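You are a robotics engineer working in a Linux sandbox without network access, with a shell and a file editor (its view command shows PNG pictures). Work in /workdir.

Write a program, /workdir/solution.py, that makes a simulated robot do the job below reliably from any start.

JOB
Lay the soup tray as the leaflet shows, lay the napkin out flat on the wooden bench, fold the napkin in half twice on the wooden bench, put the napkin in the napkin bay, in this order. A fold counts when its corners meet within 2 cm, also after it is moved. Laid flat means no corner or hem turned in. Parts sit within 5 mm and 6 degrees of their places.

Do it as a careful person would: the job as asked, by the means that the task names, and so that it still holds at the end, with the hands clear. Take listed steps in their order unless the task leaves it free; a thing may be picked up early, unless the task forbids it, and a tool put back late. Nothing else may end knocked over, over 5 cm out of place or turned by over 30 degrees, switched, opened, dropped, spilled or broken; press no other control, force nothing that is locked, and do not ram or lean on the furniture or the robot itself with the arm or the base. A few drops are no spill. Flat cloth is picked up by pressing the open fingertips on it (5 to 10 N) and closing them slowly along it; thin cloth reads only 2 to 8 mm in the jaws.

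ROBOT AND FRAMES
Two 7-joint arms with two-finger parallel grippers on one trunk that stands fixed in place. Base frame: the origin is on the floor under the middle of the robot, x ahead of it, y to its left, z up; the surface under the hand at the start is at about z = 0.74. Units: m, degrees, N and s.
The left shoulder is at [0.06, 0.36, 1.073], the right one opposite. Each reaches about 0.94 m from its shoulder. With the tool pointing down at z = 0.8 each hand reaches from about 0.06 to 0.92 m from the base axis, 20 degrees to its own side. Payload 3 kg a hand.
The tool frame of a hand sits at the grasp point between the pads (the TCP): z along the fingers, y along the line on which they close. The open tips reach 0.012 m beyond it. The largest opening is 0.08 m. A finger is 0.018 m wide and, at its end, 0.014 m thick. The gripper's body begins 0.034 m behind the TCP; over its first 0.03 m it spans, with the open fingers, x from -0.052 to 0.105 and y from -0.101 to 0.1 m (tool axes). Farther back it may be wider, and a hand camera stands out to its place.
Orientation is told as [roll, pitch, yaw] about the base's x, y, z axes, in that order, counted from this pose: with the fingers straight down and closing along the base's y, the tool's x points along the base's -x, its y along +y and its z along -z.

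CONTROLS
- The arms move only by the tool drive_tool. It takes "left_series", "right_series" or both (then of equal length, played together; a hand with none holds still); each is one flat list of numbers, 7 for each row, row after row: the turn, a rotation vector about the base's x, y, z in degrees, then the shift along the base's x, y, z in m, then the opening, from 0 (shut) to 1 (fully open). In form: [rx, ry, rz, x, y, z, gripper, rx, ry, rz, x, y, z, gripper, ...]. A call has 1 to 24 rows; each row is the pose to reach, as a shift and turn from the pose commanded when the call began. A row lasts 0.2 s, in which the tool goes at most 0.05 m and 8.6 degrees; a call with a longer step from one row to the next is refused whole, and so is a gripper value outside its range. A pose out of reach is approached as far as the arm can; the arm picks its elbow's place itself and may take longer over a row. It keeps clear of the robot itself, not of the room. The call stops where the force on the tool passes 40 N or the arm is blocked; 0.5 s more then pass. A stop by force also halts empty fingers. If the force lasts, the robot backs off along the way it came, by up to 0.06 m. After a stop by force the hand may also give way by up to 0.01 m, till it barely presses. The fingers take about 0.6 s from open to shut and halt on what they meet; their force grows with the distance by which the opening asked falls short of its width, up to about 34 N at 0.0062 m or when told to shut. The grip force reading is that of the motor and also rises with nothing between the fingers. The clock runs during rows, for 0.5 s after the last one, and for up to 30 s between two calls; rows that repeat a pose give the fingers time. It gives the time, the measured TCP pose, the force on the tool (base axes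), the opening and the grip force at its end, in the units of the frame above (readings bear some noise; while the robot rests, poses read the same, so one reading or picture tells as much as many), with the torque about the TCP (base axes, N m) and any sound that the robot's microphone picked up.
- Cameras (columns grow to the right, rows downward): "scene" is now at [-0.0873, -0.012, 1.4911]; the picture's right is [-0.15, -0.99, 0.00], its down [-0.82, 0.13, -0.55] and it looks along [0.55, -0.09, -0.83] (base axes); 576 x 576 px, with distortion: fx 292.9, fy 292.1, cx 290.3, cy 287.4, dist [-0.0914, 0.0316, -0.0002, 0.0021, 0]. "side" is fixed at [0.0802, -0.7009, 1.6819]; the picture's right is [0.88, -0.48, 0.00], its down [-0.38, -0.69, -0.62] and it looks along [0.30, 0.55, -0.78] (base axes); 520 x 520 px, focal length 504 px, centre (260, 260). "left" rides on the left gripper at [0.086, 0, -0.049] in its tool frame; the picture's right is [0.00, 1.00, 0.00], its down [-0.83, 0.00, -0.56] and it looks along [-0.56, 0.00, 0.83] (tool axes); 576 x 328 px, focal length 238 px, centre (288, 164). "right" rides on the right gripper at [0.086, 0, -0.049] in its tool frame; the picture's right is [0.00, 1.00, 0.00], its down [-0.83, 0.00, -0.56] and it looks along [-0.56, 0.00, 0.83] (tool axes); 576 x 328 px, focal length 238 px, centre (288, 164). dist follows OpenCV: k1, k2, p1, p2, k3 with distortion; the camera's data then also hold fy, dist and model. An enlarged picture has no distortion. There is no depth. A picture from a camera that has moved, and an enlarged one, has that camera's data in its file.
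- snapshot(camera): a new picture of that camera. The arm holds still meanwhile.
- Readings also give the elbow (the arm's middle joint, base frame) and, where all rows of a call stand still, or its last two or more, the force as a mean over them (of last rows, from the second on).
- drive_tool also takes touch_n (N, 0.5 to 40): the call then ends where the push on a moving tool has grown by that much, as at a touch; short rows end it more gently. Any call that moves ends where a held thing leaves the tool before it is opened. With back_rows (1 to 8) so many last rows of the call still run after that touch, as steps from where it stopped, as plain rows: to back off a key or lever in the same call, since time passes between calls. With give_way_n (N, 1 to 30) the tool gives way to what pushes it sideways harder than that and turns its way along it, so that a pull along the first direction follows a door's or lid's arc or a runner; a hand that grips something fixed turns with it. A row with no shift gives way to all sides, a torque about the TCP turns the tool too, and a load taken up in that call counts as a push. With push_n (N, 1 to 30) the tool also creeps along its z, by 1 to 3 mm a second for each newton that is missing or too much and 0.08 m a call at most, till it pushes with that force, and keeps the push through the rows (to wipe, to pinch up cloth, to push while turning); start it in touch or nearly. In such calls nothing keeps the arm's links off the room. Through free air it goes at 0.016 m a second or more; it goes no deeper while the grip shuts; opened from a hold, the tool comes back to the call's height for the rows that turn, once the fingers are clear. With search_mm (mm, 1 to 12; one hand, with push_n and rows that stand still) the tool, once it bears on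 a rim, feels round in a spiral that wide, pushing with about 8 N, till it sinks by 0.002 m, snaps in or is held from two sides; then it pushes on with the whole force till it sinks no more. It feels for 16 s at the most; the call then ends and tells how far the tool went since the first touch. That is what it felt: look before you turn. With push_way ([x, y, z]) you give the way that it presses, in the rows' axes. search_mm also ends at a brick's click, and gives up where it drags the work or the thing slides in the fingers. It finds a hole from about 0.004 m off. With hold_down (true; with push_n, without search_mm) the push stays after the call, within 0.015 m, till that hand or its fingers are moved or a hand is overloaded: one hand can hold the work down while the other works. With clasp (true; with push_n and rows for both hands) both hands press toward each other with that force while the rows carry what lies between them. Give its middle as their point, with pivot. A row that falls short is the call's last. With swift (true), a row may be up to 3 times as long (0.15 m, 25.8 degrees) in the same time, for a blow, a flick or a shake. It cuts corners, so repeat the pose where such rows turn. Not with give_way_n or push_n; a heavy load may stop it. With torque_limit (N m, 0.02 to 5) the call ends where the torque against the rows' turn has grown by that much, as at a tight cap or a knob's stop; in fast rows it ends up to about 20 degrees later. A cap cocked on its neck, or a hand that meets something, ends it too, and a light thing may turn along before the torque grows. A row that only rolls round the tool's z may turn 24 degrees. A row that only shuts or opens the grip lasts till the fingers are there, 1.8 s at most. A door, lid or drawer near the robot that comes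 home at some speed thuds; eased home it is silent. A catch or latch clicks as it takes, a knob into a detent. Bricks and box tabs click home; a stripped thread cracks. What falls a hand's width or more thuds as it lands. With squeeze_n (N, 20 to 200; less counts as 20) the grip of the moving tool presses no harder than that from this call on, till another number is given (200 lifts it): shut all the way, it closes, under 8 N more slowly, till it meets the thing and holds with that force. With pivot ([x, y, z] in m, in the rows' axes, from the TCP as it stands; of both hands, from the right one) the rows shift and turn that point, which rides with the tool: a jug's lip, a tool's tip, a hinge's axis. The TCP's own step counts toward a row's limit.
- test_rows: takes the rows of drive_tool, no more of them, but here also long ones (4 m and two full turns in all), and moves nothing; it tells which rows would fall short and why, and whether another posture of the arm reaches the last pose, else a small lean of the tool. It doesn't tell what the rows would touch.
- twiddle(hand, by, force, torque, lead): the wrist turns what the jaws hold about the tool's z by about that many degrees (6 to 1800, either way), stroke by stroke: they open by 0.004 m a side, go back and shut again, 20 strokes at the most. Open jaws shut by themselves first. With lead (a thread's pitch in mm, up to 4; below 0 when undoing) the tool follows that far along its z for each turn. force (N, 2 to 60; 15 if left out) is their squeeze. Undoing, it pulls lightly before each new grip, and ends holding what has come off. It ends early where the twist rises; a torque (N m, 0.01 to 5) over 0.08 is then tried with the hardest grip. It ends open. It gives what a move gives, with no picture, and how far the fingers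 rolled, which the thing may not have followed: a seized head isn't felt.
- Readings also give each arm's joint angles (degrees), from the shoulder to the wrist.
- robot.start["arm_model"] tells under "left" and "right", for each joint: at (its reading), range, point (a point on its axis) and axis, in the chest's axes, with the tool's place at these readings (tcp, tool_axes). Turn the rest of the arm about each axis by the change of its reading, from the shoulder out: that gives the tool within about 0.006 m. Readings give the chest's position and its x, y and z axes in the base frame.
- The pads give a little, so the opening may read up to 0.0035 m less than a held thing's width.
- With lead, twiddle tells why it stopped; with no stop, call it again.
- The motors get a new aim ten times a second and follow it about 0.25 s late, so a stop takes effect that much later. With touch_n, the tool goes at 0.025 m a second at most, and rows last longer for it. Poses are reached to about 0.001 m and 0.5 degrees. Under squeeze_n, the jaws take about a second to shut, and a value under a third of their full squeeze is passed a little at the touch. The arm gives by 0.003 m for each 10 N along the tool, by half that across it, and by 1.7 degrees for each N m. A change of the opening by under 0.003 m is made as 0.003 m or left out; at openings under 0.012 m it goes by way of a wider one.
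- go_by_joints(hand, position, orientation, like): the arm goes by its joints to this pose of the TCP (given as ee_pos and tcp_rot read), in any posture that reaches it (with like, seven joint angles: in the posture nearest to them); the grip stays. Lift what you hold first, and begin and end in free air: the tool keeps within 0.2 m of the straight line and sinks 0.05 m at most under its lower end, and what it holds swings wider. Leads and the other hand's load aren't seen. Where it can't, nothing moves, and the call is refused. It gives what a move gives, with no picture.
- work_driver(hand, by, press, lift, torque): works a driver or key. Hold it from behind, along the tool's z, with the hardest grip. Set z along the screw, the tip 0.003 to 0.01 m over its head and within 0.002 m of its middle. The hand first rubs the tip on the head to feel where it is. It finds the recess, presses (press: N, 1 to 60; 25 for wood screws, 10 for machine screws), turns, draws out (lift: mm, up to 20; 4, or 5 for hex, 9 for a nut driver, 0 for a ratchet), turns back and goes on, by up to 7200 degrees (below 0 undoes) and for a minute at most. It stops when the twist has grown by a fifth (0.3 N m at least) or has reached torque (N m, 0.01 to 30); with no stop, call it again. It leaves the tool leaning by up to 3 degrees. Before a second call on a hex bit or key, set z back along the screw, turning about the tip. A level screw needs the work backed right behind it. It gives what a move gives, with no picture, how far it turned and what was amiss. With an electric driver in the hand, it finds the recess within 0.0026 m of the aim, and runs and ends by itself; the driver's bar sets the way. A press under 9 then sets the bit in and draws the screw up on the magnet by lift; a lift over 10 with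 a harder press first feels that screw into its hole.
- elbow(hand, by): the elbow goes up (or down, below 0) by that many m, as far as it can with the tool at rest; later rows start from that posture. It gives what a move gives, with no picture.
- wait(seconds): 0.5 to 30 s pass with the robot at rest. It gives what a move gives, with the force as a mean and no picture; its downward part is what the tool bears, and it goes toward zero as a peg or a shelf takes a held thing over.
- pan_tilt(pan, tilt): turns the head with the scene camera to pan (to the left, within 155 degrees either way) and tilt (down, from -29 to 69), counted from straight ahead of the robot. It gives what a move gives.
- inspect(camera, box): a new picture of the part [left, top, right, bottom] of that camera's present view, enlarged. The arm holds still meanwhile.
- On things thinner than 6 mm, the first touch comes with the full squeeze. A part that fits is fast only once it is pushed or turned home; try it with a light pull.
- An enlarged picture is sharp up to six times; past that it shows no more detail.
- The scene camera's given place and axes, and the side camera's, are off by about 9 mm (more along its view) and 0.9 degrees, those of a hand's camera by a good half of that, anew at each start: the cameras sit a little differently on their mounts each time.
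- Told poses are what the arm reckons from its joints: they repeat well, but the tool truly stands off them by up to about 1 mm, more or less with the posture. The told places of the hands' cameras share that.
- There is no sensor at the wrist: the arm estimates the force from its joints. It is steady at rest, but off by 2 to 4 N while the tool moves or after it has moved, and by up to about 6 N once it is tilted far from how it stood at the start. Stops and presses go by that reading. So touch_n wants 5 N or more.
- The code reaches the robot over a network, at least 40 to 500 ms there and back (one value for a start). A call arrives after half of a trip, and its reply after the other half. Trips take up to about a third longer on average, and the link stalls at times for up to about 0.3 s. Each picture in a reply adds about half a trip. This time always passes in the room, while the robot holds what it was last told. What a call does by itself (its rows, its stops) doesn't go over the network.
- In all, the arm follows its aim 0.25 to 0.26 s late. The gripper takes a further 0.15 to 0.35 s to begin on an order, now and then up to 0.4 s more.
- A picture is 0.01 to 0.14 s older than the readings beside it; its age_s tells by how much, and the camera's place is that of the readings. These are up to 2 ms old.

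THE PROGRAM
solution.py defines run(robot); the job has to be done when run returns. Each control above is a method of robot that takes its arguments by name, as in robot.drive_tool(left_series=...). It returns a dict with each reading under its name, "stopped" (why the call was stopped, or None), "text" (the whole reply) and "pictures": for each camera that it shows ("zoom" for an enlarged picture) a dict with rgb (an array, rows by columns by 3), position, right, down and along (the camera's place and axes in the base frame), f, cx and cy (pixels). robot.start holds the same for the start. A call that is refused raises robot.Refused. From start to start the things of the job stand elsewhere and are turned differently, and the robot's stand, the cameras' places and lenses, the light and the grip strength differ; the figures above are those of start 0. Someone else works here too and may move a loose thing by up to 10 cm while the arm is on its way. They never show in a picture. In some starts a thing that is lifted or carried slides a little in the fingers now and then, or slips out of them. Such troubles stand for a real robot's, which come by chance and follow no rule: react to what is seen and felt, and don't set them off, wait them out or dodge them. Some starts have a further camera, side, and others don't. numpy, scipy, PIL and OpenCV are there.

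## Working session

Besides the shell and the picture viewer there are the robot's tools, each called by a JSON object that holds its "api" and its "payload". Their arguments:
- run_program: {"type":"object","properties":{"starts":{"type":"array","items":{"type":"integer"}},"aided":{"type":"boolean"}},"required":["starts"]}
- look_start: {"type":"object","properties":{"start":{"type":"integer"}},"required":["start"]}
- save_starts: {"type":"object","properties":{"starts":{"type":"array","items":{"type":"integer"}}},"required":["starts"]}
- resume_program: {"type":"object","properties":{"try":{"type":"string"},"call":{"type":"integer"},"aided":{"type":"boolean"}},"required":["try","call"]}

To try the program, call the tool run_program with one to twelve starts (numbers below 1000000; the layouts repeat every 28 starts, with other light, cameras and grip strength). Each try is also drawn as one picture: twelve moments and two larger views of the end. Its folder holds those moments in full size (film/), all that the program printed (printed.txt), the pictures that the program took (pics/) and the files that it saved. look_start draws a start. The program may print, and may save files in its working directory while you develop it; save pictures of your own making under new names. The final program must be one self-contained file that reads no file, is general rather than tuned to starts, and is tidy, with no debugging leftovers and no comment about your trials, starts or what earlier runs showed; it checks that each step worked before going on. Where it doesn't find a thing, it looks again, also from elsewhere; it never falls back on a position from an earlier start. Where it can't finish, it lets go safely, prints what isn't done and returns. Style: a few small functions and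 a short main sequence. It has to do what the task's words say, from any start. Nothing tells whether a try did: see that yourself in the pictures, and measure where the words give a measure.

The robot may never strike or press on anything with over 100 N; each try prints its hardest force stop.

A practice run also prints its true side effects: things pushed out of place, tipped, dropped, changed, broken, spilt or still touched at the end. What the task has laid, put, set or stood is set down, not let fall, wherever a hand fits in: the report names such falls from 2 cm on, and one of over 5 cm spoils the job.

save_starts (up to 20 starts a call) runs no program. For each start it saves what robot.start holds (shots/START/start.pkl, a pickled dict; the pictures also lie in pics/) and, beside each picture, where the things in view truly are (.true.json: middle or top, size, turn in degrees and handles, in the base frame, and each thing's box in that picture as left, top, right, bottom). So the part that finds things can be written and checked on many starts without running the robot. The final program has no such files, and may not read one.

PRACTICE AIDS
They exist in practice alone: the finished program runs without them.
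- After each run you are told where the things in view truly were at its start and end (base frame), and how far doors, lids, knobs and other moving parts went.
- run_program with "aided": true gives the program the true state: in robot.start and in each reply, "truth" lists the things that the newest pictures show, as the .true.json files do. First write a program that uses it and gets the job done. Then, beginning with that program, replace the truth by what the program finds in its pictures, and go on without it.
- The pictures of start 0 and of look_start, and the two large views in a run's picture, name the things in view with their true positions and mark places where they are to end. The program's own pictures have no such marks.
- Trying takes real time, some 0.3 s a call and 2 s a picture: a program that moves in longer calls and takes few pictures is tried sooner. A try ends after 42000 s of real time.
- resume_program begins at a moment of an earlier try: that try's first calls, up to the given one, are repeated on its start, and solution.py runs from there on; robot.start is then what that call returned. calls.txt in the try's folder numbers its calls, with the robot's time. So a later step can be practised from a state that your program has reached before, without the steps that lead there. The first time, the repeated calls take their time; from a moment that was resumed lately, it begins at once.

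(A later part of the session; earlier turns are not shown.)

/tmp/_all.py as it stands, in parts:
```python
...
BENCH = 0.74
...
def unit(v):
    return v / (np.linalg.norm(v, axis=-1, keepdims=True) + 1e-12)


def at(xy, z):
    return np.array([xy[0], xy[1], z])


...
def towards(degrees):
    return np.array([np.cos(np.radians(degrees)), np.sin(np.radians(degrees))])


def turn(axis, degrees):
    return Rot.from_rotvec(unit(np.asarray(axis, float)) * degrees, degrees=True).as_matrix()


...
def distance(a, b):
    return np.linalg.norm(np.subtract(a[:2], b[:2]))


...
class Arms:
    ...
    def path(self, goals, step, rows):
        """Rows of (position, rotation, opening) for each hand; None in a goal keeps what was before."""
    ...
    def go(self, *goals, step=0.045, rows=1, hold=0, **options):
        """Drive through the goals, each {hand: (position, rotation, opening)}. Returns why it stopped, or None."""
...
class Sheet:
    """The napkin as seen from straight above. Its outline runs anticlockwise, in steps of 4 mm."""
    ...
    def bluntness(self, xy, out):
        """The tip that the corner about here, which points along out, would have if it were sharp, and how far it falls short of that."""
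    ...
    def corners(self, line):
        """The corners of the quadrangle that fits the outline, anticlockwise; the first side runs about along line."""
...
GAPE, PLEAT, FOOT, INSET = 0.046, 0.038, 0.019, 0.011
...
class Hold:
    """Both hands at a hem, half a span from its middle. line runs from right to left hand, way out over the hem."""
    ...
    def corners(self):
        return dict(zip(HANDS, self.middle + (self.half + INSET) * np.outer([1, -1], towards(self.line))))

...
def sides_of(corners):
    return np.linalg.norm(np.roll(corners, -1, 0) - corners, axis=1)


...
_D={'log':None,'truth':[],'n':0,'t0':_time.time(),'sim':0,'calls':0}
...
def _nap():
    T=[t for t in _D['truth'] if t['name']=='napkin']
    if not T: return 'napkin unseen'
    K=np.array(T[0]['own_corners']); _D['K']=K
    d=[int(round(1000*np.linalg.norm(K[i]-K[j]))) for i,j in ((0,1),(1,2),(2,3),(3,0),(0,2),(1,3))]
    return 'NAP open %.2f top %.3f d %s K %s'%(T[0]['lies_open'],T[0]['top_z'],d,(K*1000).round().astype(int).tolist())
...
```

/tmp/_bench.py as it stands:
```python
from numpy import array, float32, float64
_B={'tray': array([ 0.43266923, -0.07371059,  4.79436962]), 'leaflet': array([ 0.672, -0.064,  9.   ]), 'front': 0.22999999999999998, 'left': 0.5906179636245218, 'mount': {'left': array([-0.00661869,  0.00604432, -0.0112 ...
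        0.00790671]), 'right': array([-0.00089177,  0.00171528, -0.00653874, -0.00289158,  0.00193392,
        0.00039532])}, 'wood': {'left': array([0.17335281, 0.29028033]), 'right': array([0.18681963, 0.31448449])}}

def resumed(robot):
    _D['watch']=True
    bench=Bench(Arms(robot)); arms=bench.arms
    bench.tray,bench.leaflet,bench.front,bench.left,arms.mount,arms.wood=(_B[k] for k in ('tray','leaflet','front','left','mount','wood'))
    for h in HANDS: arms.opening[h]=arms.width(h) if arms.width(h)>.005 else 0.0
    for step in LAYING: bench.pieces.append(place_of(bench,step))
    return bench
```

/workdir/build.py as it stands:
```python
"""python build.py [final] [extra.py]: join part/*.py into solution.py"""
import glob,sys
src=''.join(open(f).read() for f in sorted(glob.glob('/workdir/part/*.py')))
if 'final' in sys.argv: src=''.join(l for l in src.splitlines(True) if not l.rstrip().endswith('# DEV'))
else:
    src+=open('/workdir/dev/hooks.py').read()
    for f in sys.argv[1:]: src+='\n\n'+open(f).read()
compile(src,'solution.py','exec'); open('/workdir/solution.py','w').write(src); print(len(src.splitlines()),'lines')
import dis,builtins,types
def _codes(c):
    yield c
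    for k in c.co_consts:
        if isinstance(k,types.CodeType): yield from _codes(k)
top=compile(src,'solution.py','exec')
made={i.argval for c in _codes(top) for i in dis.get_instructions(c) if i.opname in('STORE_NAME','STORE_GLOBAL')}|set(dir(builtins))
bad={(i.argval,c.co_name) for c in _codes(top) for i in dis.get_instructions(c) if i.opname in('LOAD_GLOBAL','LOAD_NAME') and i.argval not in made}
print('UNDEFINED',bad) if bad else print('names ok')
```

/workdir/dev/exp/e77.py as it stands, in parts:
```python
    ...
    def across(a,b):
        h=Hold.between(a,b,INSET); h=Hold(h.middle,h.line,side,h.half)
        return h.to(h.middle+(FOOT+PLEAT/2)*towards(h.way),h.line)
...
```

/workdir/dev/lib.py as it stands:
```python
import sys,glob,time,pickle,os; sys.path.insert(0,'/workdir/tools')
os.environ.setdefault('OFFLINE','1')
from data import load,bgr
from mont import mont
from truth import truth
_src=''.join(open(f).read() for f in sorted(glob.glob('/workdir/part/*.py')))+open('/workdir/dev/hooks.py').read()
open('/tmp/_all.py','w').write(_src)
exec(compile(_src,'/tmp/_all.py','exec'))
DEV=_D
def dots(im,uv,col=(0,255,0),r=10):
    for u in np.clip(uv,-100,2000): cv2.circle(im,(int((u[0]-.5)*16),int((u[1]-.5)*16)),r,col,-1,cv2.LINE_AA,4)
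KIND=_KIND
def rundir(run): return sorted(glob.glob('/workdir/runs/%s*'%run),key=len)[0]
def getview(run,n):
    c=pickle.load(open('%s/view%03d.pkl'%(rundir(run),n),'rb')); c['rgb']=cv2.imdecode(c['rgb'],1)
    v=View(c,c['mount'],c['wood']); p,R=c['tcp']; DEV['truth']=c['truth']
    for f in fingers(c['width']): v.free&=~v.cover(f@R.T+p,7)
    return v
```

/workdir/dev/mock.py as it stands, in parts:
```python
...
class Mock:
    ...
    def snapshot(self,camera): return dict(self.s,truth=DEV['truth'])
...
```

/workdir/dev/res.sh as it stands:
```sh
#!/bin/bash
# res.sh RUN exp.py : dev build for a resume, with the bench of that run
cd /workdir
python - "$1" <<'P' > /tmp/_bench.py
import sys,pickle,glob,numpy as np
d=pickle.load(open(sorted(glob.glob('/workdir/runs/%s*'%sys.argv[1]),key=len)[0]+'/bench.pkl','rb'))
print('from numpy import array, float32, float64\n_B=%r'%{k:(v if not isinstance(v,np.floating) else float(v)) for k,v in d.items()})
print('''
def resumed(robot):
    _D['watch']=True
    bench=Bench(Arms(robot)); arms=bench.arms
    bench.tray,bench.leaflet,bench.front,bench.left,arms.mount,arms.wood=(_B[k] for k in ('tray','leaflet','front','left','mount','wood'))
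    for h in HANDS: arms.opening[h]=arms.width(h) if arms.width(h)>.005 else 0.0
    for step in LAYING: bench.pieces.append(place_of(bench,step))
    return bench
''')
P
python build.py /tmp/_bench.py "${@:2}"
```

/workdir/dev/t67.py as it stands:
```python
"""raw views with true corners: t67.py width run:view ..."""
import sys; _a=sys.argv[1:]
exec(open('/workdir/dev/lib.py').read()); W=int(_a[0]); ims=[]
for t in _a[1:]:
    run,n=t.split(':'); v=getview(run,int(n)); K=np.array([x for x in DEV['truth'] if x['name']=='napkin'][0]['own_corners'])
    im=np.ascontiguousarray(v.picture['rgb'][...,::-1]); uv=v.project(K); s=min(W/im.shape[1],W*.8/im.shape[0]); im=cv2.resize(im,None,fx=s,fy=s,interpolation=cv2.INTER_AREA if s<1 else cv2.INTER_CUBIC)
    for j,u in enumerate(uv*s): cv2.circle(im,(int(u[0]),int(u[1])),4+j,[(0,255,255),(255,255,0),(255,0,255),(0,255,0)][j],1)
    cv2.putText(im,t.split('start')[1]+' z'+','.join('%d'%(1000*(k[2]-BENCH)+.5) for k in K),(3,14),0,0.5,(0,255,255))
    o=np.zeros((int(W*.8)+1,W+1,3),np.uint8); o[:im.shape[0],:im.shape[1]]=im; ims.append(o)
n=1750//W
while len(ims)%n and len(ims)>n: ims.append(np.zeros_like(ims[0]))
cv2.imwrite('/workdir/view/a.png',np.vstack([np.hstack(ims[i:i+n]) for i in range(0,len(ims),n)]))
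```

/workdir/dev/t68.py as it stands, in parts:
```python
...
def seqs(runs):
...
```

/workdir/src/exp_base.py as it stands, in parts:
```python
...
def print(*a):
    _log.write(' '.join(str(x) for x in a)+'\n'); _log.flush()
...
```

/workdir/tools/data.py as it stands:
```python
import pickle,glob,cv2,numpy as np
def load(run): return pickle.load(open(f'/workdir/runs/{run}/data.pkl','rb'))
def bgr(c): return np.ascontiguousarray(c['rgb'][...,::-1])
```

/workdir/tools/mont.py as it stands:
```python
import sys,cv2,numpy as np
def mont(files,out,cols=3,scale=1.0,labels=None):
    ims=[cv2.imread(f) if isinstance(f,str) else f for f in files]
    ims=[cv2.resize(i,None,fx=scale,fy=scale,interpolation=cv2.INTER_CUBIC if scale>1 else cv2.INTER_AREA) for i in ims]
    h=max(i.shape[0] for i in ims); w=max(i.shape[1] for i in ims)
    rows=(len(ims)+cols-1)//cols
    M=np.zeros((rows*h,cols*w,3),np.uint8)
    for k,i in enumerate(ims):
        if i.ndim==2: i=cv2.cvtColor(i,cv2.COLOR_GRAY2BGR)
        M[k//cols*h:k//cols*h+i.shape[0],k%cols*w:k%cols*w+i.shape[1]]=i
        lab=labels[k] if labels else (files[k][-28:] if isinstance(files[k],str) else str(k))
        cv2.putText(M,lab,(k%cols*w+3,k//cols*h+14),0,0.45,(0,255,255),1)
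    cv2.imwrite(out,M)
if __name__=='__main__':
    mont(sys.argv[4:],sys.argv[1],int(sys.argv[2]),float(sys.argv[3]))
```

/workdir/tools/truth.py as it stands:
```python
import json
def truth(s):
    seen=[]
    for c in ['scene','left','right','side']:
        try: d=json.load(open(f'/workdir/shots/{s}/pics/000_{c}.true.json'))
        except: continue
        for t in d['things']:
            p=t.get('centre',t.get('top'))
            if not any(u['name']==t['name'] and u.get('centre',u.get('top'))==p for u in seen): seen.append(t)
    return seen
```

View /workdir/view/a.png

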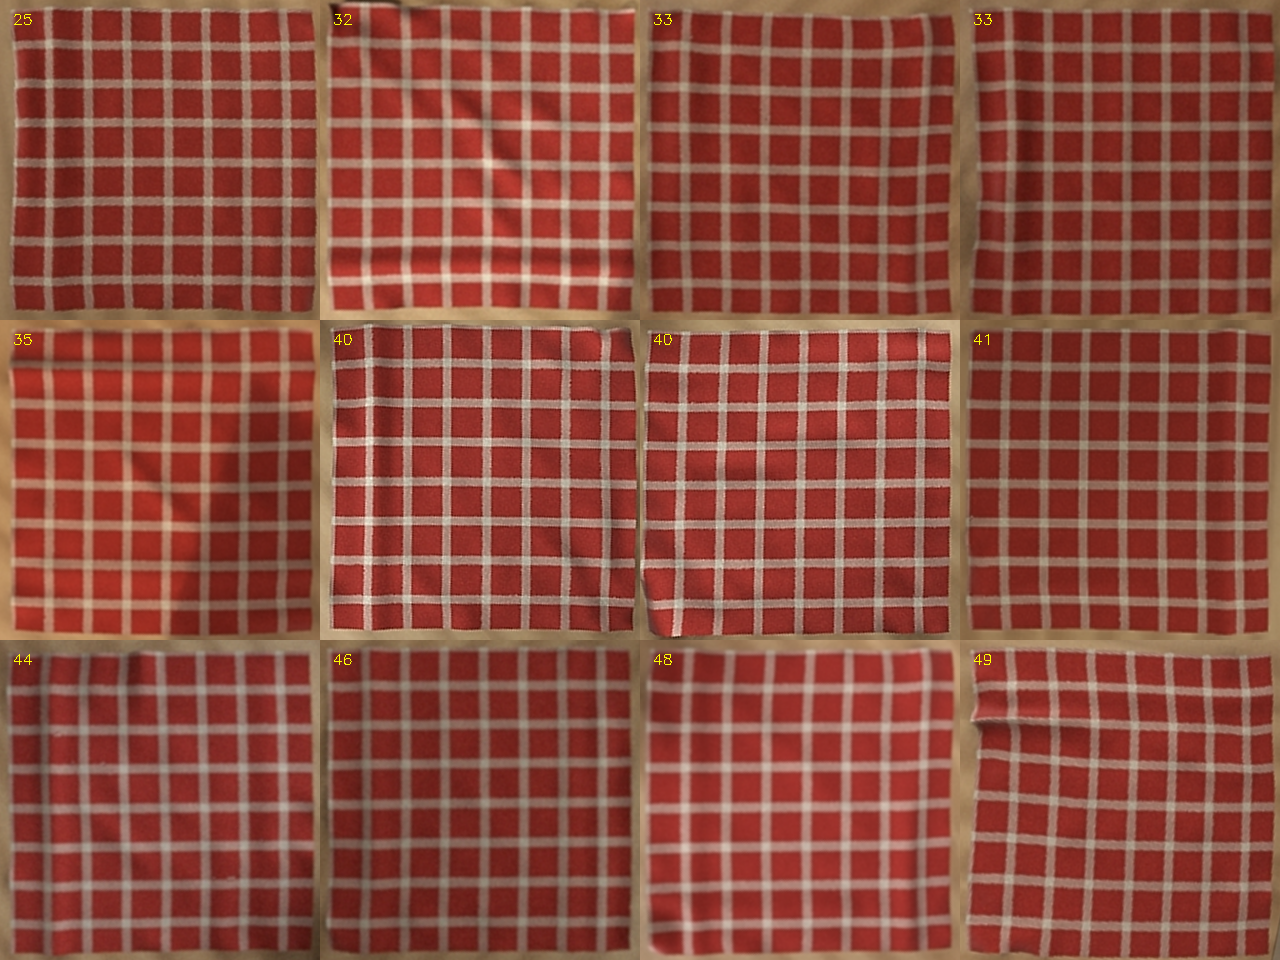

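```bash
cd /workdir; for r in 103_start49 092_start49 092_start38 095_start32 095_start27 103_start48 103_start40; do python - $r <<'E'
import sys,re
r=sys.argv[1]; L=open('/workdir/runs/%s/log.txt'%r).read().splitlines(); C=[l.split() for l in open('/workdir/runs/%s/calls.txt'%r)]
for i,l in enumerate(L):
    if l.startswith('fold 1'):
        j=next((j for j in range(i,len(L)) if L[j].startswith('  hang')),None)
        if j is None: continue
        t=float(re.search(r't=(\S+)',L[j-1])[1]); c=[x[0] for x in C if x[0].isdigit() and abs(float(x[1])-t)<0.06]
        print(r,c,t,l[:110],'\n    ',L[j][L[j].find(' K '):])
E
done
```

```text
103_start49 ['140'] 311.1 fold 1 ([0.4767 0.4125] 80.17 1 0.1386) 0.6512 ([0.51 0.3616] 90 1 0.1386) 6.31 last ([0.6577 0.3705] 80 -1 0. 
      K [[739, 204, 773], [741, 509, 773], [735, 505, 767], [726, 209, 793]]
103_start49 ['390'] 821.7 fold 1 ([0.522 0.3811] 67.61 1 0.1404) 0.2069 ([0.51 0.3616] 90 1 0.1404) 5.796 last ([0.419 0.4229] 70 1 0.14 
      K [[739, 208, 773], [724, 215, 767], [726, 516, 765], [742, 512, 770]]
092_start49 ['124'] 273.8 fold 1 ([0.4466 0.4168] 76.86 1 0.1393) 0.2142 ([0.5 0.3615] 90 1 0.1393) 3.486 last ([0.6327 0.3705] 80 -1 0. 
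      K [[696, 209, 767], [701, 209, 775], [703, 514, 773], [689, 507, 767]]
092_start49 ['489'] 1010.8 fold 1 ([0.5143 0.3889] 69.92 1 0.1408) 0.2874 ([0.5 0.3615] 90 1 0.1408) 3.395 last ([0.419 0.4228] 70 1 0.14 
      K [[699, 516, 772], [698, 515, 766], [695, 209, 766], [706, 215, 772]]
092_start38 ['208'] 467.7 fold 1 ([0.554 0.3949] 79.3 -1 0.1381) 0.5823 ([0.5 0.3327] 90 1 0.1381) 2.283 last ([0.6577 0.3717] 80 -1 0.1 
      K [[690, 179, 771], [700, 188, 776], [702, 486, 781], [686, 478, 773]]
095_start32 ['339'] 675.6 fold 1 ([0.5091 0.3772] 48.54 1 0.1397) 0 ([0.51 0.3035] 90 1 0.1397) 2.579 last ([0.6507 0.253] 50 -1 0.1378) 
      K [[732, 456, 770], [746, 453, 771], [746, 147, 773], [720, 165, 770]]
095_start32 ['591'] 1151.7 fold 1 ([0.5089 0.3668] 49.04 1 0.1406) 0 ([0.51 0.3035] 90 1 0.1406) 2.567 last ([0.6499 0.252] 50 -1 0.1397) 
      K [[736, 454, 767], [746, 455, 771], [745, 150, 771], [724, 154, 767]]
095_start27 ['235'] 473.3 fold 1 ([0.5357 0.3159] 40.66 1 0.1414) 0 ([0.51 0.2811] 90 1 0.1414) 2.121 last ([0.66 0.1842] 40 -1 0.1343) 
      K [[732, 436, 767], [734, 436, 774], [748, 130, 774], [725, 146, 770]]
103_start48 ['317'] 649.9 fold 1 ([0.5331 0.3236] 52.36 1 0.1391) 0 ([0.51 0.3291] 90 1 0.1391) 3.069 last ([0.4451 0.3905] 50 1 0.1453) 
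      K [[733, 179, 771], [731, 176, 767], [739, 481, 765], [737, 467, 779]]
103_start40 ['175'] 373.2 fold 1 ([0.5115 0.3702] 48.63 1 0.1415) 0 ([0.51 0.3306] 90 1 0.1415) 4.31 last ([0.6499 0.2492] 50 -1 0.1442) 
      K [[742, 179, 768], [741, 181, 768], [718, 476, 764], [756, 481, 771]]
103_start40 ['381'] 794.8 fold 1 ([0.5037 0.3716] 51.78 1 0.1413) 0 ([0.51 0.3306] 90 1 0.1413) 4.328 last ([0.6499 0.2492] 50 -1 0.1421 
      K [[750, 177, 771], [747, 480, 772], [725, 484, 764], [747, 194, 769]]
```

```bash
cd /workdir && cat > dev/exp/fold1lab.py <<'E'
def flab(robot,end,variant):
    bench=resumed(robot); arms=bench.arms; way,line=towards(end.way),towards(end.line)
    def rel(tag):
        r=robot.snapshot(camera='scene'); _D['truth']=r.get('truth') or []; _nap(); K=_D['K']
        print(tag,[(int(1000*(k[:2]-end.middle)@way),int(1000*(k[:2]-end.middle)@line),int(1000*(k[2]-BENCH))) for k in K],'gaps',(1000*np.sort(np.linalg.norm(K[:,None]-K,axis=2),1)[[1,3],1]).round())
    def P(back,z,tilt=38,side=0,roll=0):
        poses=end.poses(PLEAT+FOOT-back,z,tilt); mid=at(end.middle-back*way,BENCH+z); R=turn(at(way,0),roll*end.side*-1)
        return {h:(mid+R@(p-mid)+at(side*line,0),R@r) for h,(p,r) in poses.items()}
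    rel('hang'); variant(arms,P,rel); rel('draped')
E
cat > dev/exp/e203.py <<'E'
def run(robot):
    def v(arms,P,rel):
        for s in [(0.195,0.137),(0.175,0.131),(0.15,0.124),(0.11,0.095),(0.07,0.06)]: arms.go(P(*s),step=0.02); rel(s)
        arms.go(P(0.04,0.035),P(0,0.035),step=0.02,hold=1)
    flab(robot,Hold((0.5,0.3615),90,1,0.1393),v)
E
bash dev/res.sh 092_start49 dev/exp/fold1lab.py dev/exp/e203.py
```

```text
2291 lines
names ok
```

{"api": "resume_program", "payload": {"try": "092_start49", "call": 124, "aided": true}}

```text
start 49: the program ran to its end; ended at 282 s after 13 calls; force stops 0; side effects: napkin is still touched; picture: runs/106_start49/film.png
truly, at the start (base frame, m): soup tray middle [0.446, -0.054, 0.751], turned 100.0 degrees; straw bowl stand middle [0.318, -0.383, 0.762], turned -88.0 degrees; clay soup bowl middle [0.327, -0.51, 0.781], turned -88.0 degrees; soup bowl lid middle [0.436, -0.462, 0.771], turned -88.0 degrees; sauce dish middle [0.654, -0.365, 0.757], turned -71.0 degrees; sauce dish middle [0.57, -0.509, 0.767], turned -88.0 degrees; sauce dish middle [0.458, -0.587, 0.757], turned 119.0 degrees; cork coaster middle [0.423, -0.359, 0.757], turned -88.0 degrees; red clay tumbler middle [0.507, -0.355, 0.786], turned -88.0 degrees; salt shaker middle [0.572, -0.349, 0.779], turned -88.0 degrees; napkin middle [0.81, 0.37, 0.757], its own corners [[0.773, 0.35, 0.741], [0.748, 0.423, 0.741], [0.787, 0.449, 0.743], [0.861, 0.271, 0.741]], 29% lying open; wooden bench top [0.63, -0.1, 0.74], turned -90.0 degrees; napkin bay top [0.503, -0.107, 0.746], turned 100.0 degrees; tray leaflet middle [0.783, -0.066, 0.873], turned -100.0 degrees; table ware board middle [0.433, -0.444, 0.745], turned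 -88.0 degrees
truly, at the end (base frame, m): soup tray middle [0.446, -0.054, 0.751], turned 100.0 degrees; straw bowl stand middle [0.318, -0.383, 0.762], turned -88.0 degrees; clay soup bowl middle [0.327, -0.51, 0.781], turned -88.0 degrees; soup bowl lid middle [0.436, -0.462, 0.771], turned -88.0 degrees; sauce dish middle [0.654, -0.365, 0.757], turned -71.0 degrees; sauce dish middle [0.57, -0.509, 0.767], turned -88.0 degrees; sauce dish middle [0.458, -0.587, 0.757], turned 119.0 degrees; cork coaster middle [0.423, -0.359, 0.757], turned -88.0 degrees; red clay tumbler middle [0.507, -0.355, 0.786], turned -88.0 degrees; salt shaker middle [0.572, -0.349, 0.779], turned -88.0 degrees; napkin middle [0.608, 0.361, 0.755], its own corners [[0.668, 0.208, 0.741], [0.675, 0.209, 0.741], [0.684, 0.51, 0.741], [0.671, 0.512, 0.741]], 44% lying open; wooden bench top [0.63, -0.1, 0.74], turned -90.0 degrees; napkin bay top [0.503, -0.107, 0.746], turned 100.0 degrees; tray leaflet middle [0.783, -0.066, 0.873], turned -100.0 degrees
hang [(-193, -151, 25), (-195, -151, 32), (-201, 152, 32), (-189, 146, 26)] gaps [ 7. 15.]
(0.195, 0.137) [(-196, -152, 1), (-199, -151, 7), (-203, 152, 5), (-191, 145, 1)] gaps [ 7. 14.]
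(0.175, 0.131) [(-198, -153, 1), (-211, -151, 2), (-204, 152, 2), (-191, 145, 1)] gaps [12. 15.]
(0.15, 0.124) [(-190, -154, 1), (-196, -153, 1), (-201, 153, 1), (-185, 145, 1)] gaps [ 6. 19.]
(0.11, 0.095) [(-188, -153, 1), (-195, -152, 1), (-198, 151, 1), (-183, 150, 2)] gaps [ 7. 16.]
(0.07, 0.06) [(-176, -152, 1), (-182, -152, 1), (-186, 149, 1), (-172, 150, 1)] gaps [ 6. 14.]
draped [(-168, -153, 1), (-175, -152, 1), (-184, 148, 1), (-171, 150, 1)] gaps [ 7. 13.]
```

```bash
cd /workdir && sed -i 's/Hold((0.5,0.3615),90,1,0.1393)/Hold((0.51,0.3616),90,1,0.1386)/' dev/exp/e203.py && bash dev/res.sh 103_start49 dev/exp/fold1lab.py dev/exp/e203.py; grep -n "^DRAPE" runs/092_start49/solution.py runs/095_start32/solution.py runs/083_start0/solution.py runs/089_start34/solution.py
```

```text
2291 lines
names ok
runs/092_start49/solution.py:1814:DRAPE = [(0.19, 0.168, 38), (0.16, 0.138, 38), (0.12, 0.102, 38), (0.07, 0.06, 38), (0.04, 0.035, 38), (0, 0.035, 38)]
runs/095_start32/solution.py:1822:DRAPE = [(0.215, 0.165, 38), (0.195, 0.137, 38), (0.15, 0.124, 38), (0.11, 0.095, 38), (0.07, 0.06, 38), (0.04, 0.035, 38), (0, 0.035, 38)]
runs/083_start0/solution.py:1737:DRAPE = [(0.2, 0.17, 0), (0.18, 0.135, 15), (0.13, 0.105, 35), (0.07, 0.06, 38), (0.04, 0.035, 38), (0, 0.035, 38)]
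runs/089_start34/solution.py:1799:DRAPE = [(0.19, 0.168, 38), (0.16, 0.138, 38), (0.12, 0.102, 38), (0.07, 0.06, 38), (0.04, 0.035, 38), (0, 0.035, 38)]
```

{"api": "resume_program", "payload": {"try": "103_start49", "call": 140, "aided": true}}

```text
start 49: the program ran to its end; ended at 321 s after 13 calls; force stops 0; side effects: napkin is still touched; picture: runs/107_start49/film.png
truly, at the start (base frame, m): soup tray middle [0.446, -0.054, 0.751], turned 100.0 degrees; straw bowl stand middle [0.318, -0.383, 0.762], turned -88.0 degrees; clay soup bowl middle [0.327, -0.51, 0.781], turned -88.0 degrees; soup bowl lid middle [0.436, -0.462, 0.771], turned -88.0 degrees; sauce dish middle [0.654, -0.365, 0.757], turned -71.0 degrees; sauce dish middle [0.57, -0.509, 0.767], turned -88.0 degrees; sauce dish middle [0.458, -0.587, 0.757], turned 119.0 degrees; cork coaster middle [0.423, -0.359, 0.757], turned -88.0 degrees; red clay tumbler middle [0.507, -0.355, 0.786], turned -88.0 degrees; salt shaker middle [0.572, -0.349, 0.779], turned -88.0 degrees; napkin middle [0.81, 0.37, 0.757], its own corners [[0.773, 0.35, 0.741], [0.748, 0.423, 0.741], [0.787, 0.449, 0.743], [0.861, 0.271, 0.741]], 29% lying open; wooden bench top [0.63, -0.1, 0.74], turned -90.0 degrees; napkin bay top [0.503, -0.107, 0.746], turned 100.0 degrees; tray leaflet middle [0.783, -0.066, 0.873], turned -100.0 degrees; table ware board middle [0.433, -0.444, 0.745], turned -88.0 degrees
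truly, at the end (base frame, m): soup tray middle [0.446, -0.054, 0.751], turned 100.0 degrees; straw bowl stand middle [0.318, -0.383, 0.762], turned -88.0 degrees; clay soup bowl middle [0.327, -0.51, 0.781], turned -88.0 degrees; soup bowl lid middle [0.436, -0.462, 0.771], turned -88.0 degrees; sauce dish middle [0.654, -0.365, 0.757], turned -71.0 degrees; sauce dish middle [0.57, -0.509, 0.767], turned -88.0 degrees; sauce dish middle [0.458, -0.587, 0.757], turned 119.0 degrees; cork coaster middle [0.423, -0.359, 0.757], turned -88.0 degrees; red clay tumbler middle [0.507, -0.355, 0.786], turned -88.0 degrees; salt shaker middle [0.572, -0.349, 0.779], turned -88.0 degrees; napkin middle [0.614, 0.358, 0.757], its own corners [[0.679, 0.202, 0.741], [0.688, 0.505, 0.743], [0.685, 0.504, 0.741], [0.64, 0.209, 0.741]], 43% lying open; wooden bench top [0.63, -0.1, 0.74], turned -90.0 degrees; napkin bay top [0.503, -0.107, 0.746], turned 100.0 degrees; tray leaflet middle [0.783, -0.066, 0.873], turned -100.0 degrees
hang [(-229, -157, 33), (-230, 147, 33), (-224, 143, 27), (-216, -152, 53)] gaps [ 9. 24.]
(0.195, 0.137) [(-215, -158, 5), (-213, 146, 5), (-201, 144, 1), (-192, -152, 19)] gaps [13. 27.]
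(0.175, 0.131) [(-186, -159, 2), (-198, 145, 1), (-195, 145, 1), (-164, -152, 12)] gaps [ 3. 26.]
(0.15, 0.124) [(-182, -160, 1), (-192, 145, 1), (-189, 145, 1), (-139, -150, 4)] gaps [ 3. 45.]
(0.11, 0.095) [(-177, -159, 1), (-186, 144, 2), (-183, 144, 1), (-134, -147, 1)] gaps [ 3. 46.]
(0.07, 0.06) [(-177, -159, 1), (-182, 143, 3), (-179, 142, 1), (-133, -148, 1)] gaps [ 4. 46.]
draped [(-169, -159, 1), (-177, 143, 3), (-175, 142, 1), (-130, -152, 1)] gaps [ 4. 40.]
```

```bash
cd /workdir && cat > dev/t77.py <<'E'
"""side lengths from ear views and from the top view against the truth"""
import sys,re; _a=sys.argv[1:]; import os; os.environ['OFFLINE']='2'
exec(open('/workdir/dev/lib.py').read())
A=[]
for d in sorted(sum((glob.glob('/workdir/runs/%s_start*'%r) for r in _a),[])):
    ears={}
    for l in open(d+'/log.txt').read().splitlines():
        if m:=re.match(r'EAR v(\d+) gap (\S+) out(\S+) K(\d) z(\S+) in(\S+) across(\S+)',l): ears[int(m[4])]=(int(m[1]),float(m[2]))
        elif l.startswith('  opened'): ears={}
        elif (m:=re.match(r' sheet v(\d+) share (\S+)',l)) and len(ears)==4 and float(m[2])>0.95:
            if max(g for _,g in ears.values())<7:
                run=d.split('/')[-1]; v=getview(run,int(m[1])); K=np.array([x for x in DEV['truth'] if x['name']=='napkin'][0]['own_corners']); c=K[:,:2].mean(0)
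                sh=Sheet(v,c,BENCH+.001); T=[];E=[];S=[]
                for k in range(4):
                    out=unit(K[k,:2]-c); tip,gap=sh.bluntness(K[k,:2],out); T.append(tip-gap*out)
                    tip,gap=Sheet(getview(run,ears[k][0]),K[k,:2],BENCH+.001).bluntness(K[k,:2],out); E.append(tip-gap*out); S.append(tip)
                f=lambda P:np.r_[sides_of(np.array(P)),distance(P[0],P[2]),distance(P[1],P[3])]*1000
                A.append([f(K[:,:2]),f(T),f(E),f(S),f((np.array(T)+E)/2),f(sh.corners(90))]); print(run[-2:],m[1],*[np.array([a[:4].min(),a[4:].min()]).round().astype(int) for a in A[-1]],end=' | ')
            ears={}
A=np.array(A); print()
for j,n in enumerate(['top','ear','sharp','mean'],1):
    e=A[:,j]-A[:,0]; print(n,'sides %.1f %.1f'%(e[:,:4].mean(),e[:,:4].std()),'diag %.1f %.1f'%(e[:,4:].mean(),e[:,4:].std()))
E
python dev/t77.py 101 103
```

```text
25 55 [289 412] [290 408] [287 415] [294 422] [290 411] [295 418] | 25 69 [270 403] [282 410] [281 412] [285 415] [282 411] [285 418] | 32 44 [294 422] [288 415] [291 417] [293 422] [290 416] [291 422] | 33 67 [297 420] [296 419] [293 417] [298 423] [295 418] [302 426] | 35 24 [302 429] [296 420] [299 424] [304 428] [298 422] [300 425] | 35 59 [292 417] [291 409] [291 413] [297 420] [291 411] [295 421] | 35 71 [238 363] [255 391] [254 390] [258 396] [255 390] [291 411] | 40 33 [285 411] [280 409] [278 402] [284 409] [282 406] [294 417] | 41 24 [295 419] [287 415] [290 414] [292 417] [289 416] [292 419] | 41 34 [293 424] [288 418] [290 421] [291 423] [289 420] [287 414] | 43 25 [251 367] [265 394] [264 387] [268 399] [265 391] [280 412] | 43 39 [268 400] [275 407] [282 408] [285 417] [279 408] [278 411] | 43 57 [301 426] [296 418] [297 421] [299 424] [297 419] [300 420] | 44 29 [268 414] [266 406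] [268 409] [271 415] [267 408] [273 413] | 44 41 [273 408] [282 414] [285 415] [288 419] [284 415] [287 418] | 44 53 [282 411] [287 417] [283 408] [285 413] [285 412] [288 418] | 46 31 [300 422] [296 420] [295 419] [303 429] [296 420] [303 428] | 48 34 [290 414] [288 413] [289 412] [292 419] [289 413] [287 411] | 48 54 [298 425] [294 417] [295 420] [299 427] [294 419] [301 426] | 25 27 [282 417] [282 413] [281 413] [284 419] [281 413] [286 413] | 25 40 [284 418] [284 412] [285 413] [290 419] [285 413] [279 410] | 25 52 [273 408] [280 411] [286 413] [287 418] [283 412] [279 411] | 25 64 [299 427] [294 421] [298 424] [300 428] [296 423] [299 425] | 32 26 [299 426] [297 425] [291 420] [297 426] [294 422] [301 425] | 32 79 [301 426] [298 424] [299 424] [302 430] [299 424] [301 424] | 32 91 [269 411] [267 403] [264 406] [270 411] [266 404] [267 402] | 33 27 [293 425] [293 419] [292 419] [297 425] [293 420] [298 422] | 33 56 [294 421] [292 416] [294 418] [297 423] [293 417] [284 414] | 33 68 [299 424] [297 420] [296 421] [301 427] [297 421] [295 424] | 35 57 [298 427] [293 419] [300 424] [304 430] [296 422] [298 426] | 35 95 [296 421] [293 418] [294 417] [300 427] [293 417] [299 427] | 39 27 [287 413] [287 413] [279 406] [284 415] [283 411] [282 412] | 39 39 [273 408] [285 412] [279 408] [283 415] [282 413] [286 417] | 40 27 [301 427] [296 423] [299 422] [303 429] [298 423] [301 429] | 40 58 [298 420] [292 417] [297 417] [298 421] [294 417] [304 429] | 41 26 [297 423] [293 415] [294 418] [300 426] [294 417] [282 415] | 41 38 [303 429] [297 421] [300 424] [302 429] [298 422] [298 425] | 41 81 [292 416] [292 419] [291 410] [297 417] [292 414] [278 412] | 41 96 [279 400] [285 412] [287 412] [290 415] [286 412] [279 408] | 41 108 [271 395] [278 406] [279 405] [286 410] [279 405]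 [275 402] | 44 36 [284 416] [278 408] [273 406] [276 412] [275 407] [280 411] | 44 48 [266 407] [265 403] [264 402] [269 409] [265 402] [274 407] | 44 60 [295 425] [291 419] [293 420] [295 425] [292 420] [300 426] | 44 72 [298 426] [294 418] [295 421] [299 426] [294 420] [299 424] | 46 68 [302 424] [297 419] [298 422] [302 428] [297 420] [302 424] | 48 41 [296 420] [294 418] [296 418] [300 426] [295 418] [298 425] | 49 23 [283 416] [281 410] [282 414] [286 417] [282 412] [290 417] | 49 52 [291 423] [286 415] [288 417] [291 422] [287 416] [284 414] | 49 64 [303 429] [298 423] [301 426] [303 430] [299 425] [299 426] | 50 56 [276 392] [284 404] [280 404] [286 414] [282 404] [298 425] | 
top sides -2.4 4.3 diag -3.2 6.3
ear sides -1.8 4.4 diag -2.5 5.6
sharp sides 2.0 4.7 diag 2.9 6.2
mean sides -2.1 4.1 diag -2.9 5.7
```

```bash
cd /workdir && python - <<'E'
import re,glob,numpy as np
def D(K): return np.linalg.norm(K[:,None]-K,axis=2)
for r in '083 089 092 095 101 103'.split():
  for d in sorted(glob.glob('/workdir/runs/%s_start*'%r)):
    on=False
    for l in open(d+'/log.txt').read().splitlines():
        K=np.array(eval(m[1])) if (m:=re.search(r' K (\[\[.*\]\])',l)) else None
        if l.startswith('STAGE 2') and K is not None: on=D(K).max()<=20
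        if on and l.startswith('bay'): b=re.search(r'\((\S+) (\S+)\) (\S+)',l)
        if on and l.startswith('  face'): w=float(re.search(r'\((\S+)',l)[1])*1000
        if on and l.startswith('  in bay'): I=K
        if on and l.startswith('STAGE 3') and K is not None:
            on=False
            if w<4: print(d[14:].replace('start',''),'tilt',b[2],'c',b[3][:3],'zin',sorted((I[:,2]-746).tolist()),'=>',int(D(K).max()),end=' | ')
E
grep -n "WALLS\|^BAY\|FLOOR =" part/*.py | head -5; sed -n 1,30p part/30_tray.py
```

```text
part/30_tray.py:5:FLOOR = BENCH + 0.006
part/30_tray.py:9:WALLS = [(-0.165, -0.15, -0.1587, 0.15, 0.016), (0.1587, -0.15, 0.165, 0.15, 0.016),
part/30_tray.py:12:BAY = np.array([-0.0625, -0.0475])
part/30_tray.py:21:    for (x0, y0, x1, y1, height), s in itertools.product(WALLS, np.linspace(0.08, 0.92, 24)):
part/50_bench.py:22:    tops = [box((x0, y0, height), (x1, y1, height), 0.003) for x0, y0, x1, y1, height in WALLS]


# ---------------------------------------------------------------- the tray

FLOOR = BENCH + 0.006
RING_HEIGHT = 0.0043
RINGS = {"dish 1": (-0.120, 0.100, 0.0213), "dish 2": (-0.045, 0.100, 0.0213), "dish 3": (0.030, 0.100, 0.0213),
         "shaker": (0.118, 0.110, 0.0183), "coaster": (0.105, 0.028, 0.0303), "stand": (0.100, -0.082, 0.0465)}
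WALLS = [(-0.165, -0.15, -0.1587, 0.15, 0.016), (0.1587, -0.15, 0.165, 0.15, 0.016),
         (-0.165, -0.15, 0.165, -0.1437, 0.016), (-0.165, 0.1437, 0.165, 0.15, 0.016),
         (0.034, -0.15, 0.040, 0.055, 0.013), (-0.165, 0.049, 0.040, 0.055, 0.013)]
BAY = np.array([-0.0625, -0.0475])


def tray_edges():
    """Rows of x, y, the normal out of the dark wood, and its height, in the tray's frame."""
    rows = []
    for (x, y, radius), a in itertools.product(RINGS.values(), range(0, 360, 12)):
        n = towards(a)
        rows += [[*([x, y] + radius * n), *-n, RING_HEIGHT], [*([x, y] + (radius + 0.0042) * n), *n, RING_HEIGHT]]
    for (x0, y0, x1, y1, height), s in itertools.product(WALLS, np.linspace(0.08, 0.92, 24)):
        x, y = x0 + s * (x1 - x0), y0 + s * (y1 - y0)
        rows += [[x0, y, -1, 0, height], [x1, y, 1, 0, height]] if x1 - x0 < y1 - y0 else \
                [[x, y0, 0, -1, height], [x, y1, 0, 1, height]]
    return np.array(rows)


TRAY_EDGES = tray_edges()

Traceback (most recent call last):
  File "<stdin>", line 14, in <module>
TypeError: 'NoneType' object is not subscriptable
```

```bash
cd /workdir && python - <<'E'
import re,glob,numpy as np
def D(K): return np.linalg.norm(K[:,None]-K,axis=2)
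for r in '083 089 092 095 101 103'.split():
  for d in sorted(glob.glob('/workdir/runs/%s_start*'%r)):
    on=False
    for l in open(d+'/log.txt').read().splitlines():
        K=np.array(eval(m[1])) if (m:=re.search(r' K (\[\[.*\]\])',l)) else None
        if l.startswith('STAGE 2') and K is not None: on=D(K).max()<=20
        if on and l.startswith('bay'): b=l[4:].replace('(','').replace(')','').split()
        if on and l.startswith('  face'): w=float(re.search(r'\((\S+)',l)[1])*1000
        if on and l.startswith('  in bay'): I=K
        if on and l.startswith('STAGE 3') and K is not None:
            on=False
            if w<4: print(d[14:].replace('start',''),'t',b[1],str(sorted((I[:,2]-746).tolist())).replace(' ',''),'=>',int(D(K).max()),end=' | ')
E
```

```text
083_1 t 361.6 [35,50,50,59] => 8 | 083_12 t 184 [50,54,62,63] => 16 | 083_15 t 359.3 [55,63,64,66] => 6 | 083_15 t 359.3 [29,54,55,57] => 9 | 083_20 t 180.8 [43,49,52,62] => 6 | 083_20 t 180.9 [37,41,49,66] => 16 | 083_3 t 363 [51,58,63,69] => 11 | 089_34 t 354.1 [40,48,62,63] => 19 | 089_49 t 280.5 [51,51,54,57] => 27 | 092_24 t 548.4 [55,59,62,63] => 8 | 092_24 t 548.4 [60,61,65,68] => 28 | 092_26 t 637.7 [59,62,62,64] => 18 | 092_34 t 353.8 [42,48,57,67] => 11 | 092_45 t 353.4 [45,51,51,60] => 11 | 092_49 t 280.2 [52,54,58,59] => 15 | 095_24 t 40 [48,50,61,72] => 8 | 095_24 t 40 [52,61,62,67] => 14 | 095_26 t 40 [48,57,59,67] => 13 | 095_46 t 40 [44,51,72,73] => 12 | 095_49 t 18 [51,56,56,65] => 12 | 095_51 t -12 [48,51,52,53] => 9 | 095_51 t -12 [40,44,49,50] => 25 | 101_35 t 40 [46,50,52,68] => 9 | 101_40 t 33 [52,57,58,66] => 15 | 101_43 t 40 [49,58,65,68] => 10 | 103_25 t 0 [36,44,48,52] => 6 | 103_33 t 40 [48,56,56,67] => 11 | 103_33 t 40 [48,56,56,67] => 8 | 103_44 t 40 [44,52,55,63] => 15 | 103_46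 t 40 [44,59,64,69] => 6 | 103_49 t 18 [48,54,55,60] => 7 | 
```

```bash
cd /workdir && grep -H "^laid" runs/095_*/log.txt runs/10[13]_*/log.txt | sed 's/runs\///; s/start//; s/\/log.txt:laid//' | tr '\n' ';'; python - <<'E'
import sys; sys.path.insert(0,'/workdir/dev')
from t68 import seqs
print(' '.join('%s:%d'%(c['run'],c['v3']) for c in seqs(['095','101','103']) if 'v3' in c))
E
python dev/t67.py 290 $(python - <<'E'
import sys; sys.path.insert(0,'/workdir/dev')
from t68 import seqs
print(' '.join('%s:%d'%(c['run'],c['v3']) for c in seqs(['101','103']) if 'v3' in c))
E
)
```

```text
095_24 [0.1648 0.1548 0.1486 0.1276] 0.08738;095_24 [0.1651 0.1534 0.1573 0.1195] 0.0922;095_25 [0.1566 0.1435 0.1575 0.1121] 0.09219;095_26 [0.1668 0.1246 0.149 0.108] 0.0838;095_27 [0.17 0.1329 0.1476 0.1103] 0.08534;095_32 [0.158 0.1477 0.1542 0.1372] 0.09281;095_32 [0.1607 0.1532 0.1544 0.1289] 0.0922;095_41 [0.1442 0.1647 0.1719 0.1157] 0.09862;095_46 [0.12 0.168 0.1599 0.1525] 0.08661;095_49 [0.1038 0.1723 0.1291 0.1519] 0.08836;095_51 [0.1581 0.1485 0.1599 0.1085] 0.1023;095_51 [0.1593 0.117 0.1549 0.097] 0.08934;095_51 [0.1497 0.1478 0.1548 0.1565] 0.103;101_32 [0.1682 0.1531 0.1513 0.1302] 0.08834;101_35 [0.1241 0.163 0.1547 0.149] 0.08682;101_40 [0.1061 0.1657 0.1183 0.1517] 0.08951;101_43 [0.1205 0.1674 0.1304 0.1524] 0.08565;101_48 [0.1697 0.1599 0.1523 0.1263] 0.08597;103_25 [0.1674 0.0937 0.1496 0.0934] 0.08529;103_32 [0.1602 0.1568 0.1557 0.1292] 0.09307;103_33 [0.1775 0.1384 0.143 0.1169] 0.08785;103_33 [0.1676 0.1436 0.1509 0.1112] 0.08971;103_40 [0.1159 0.1665 0.1266 0.1473] 0.08969;103_40 [0.1143 0.1747 0.1336 0.1523] 0.08893;103_41 [0.1827 0.1413 0.1415 0.1046] 0.09104;103_44 [0.1768 0.1338 0.1477 0.1161] 0.08878;103_46 [0.122 0.1662 0.1548 0.149] 0.09012;103_48 [0.159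 0.1546 0.1547 0.1086] 0.0873;103_49 [0.1561 0.1596 0.1582 0.1207] 0.09055;103_49 [0.171 0.1331 0.1429 0.1088] 0.09514;095_start24:38 095_start24:70 095_start25:33 095_start26:38 095_start27:44 095_start32:36 095_start32:65 095_start41:30 095_start46:39 095_start49:62 095_start51:31 095_start51:59 095_start51:83 101_start32:55 101_start35:35 101_start40:44 101_start43:68 101_start48:65 103_start25:75 103_start32:37 103_start33:38 103_start33:79 103_start40:38 103_start40:69 103_start41:49 103_start44:83 103_start46:79 103_start48:52 103_start49:34 103_start49:75
```

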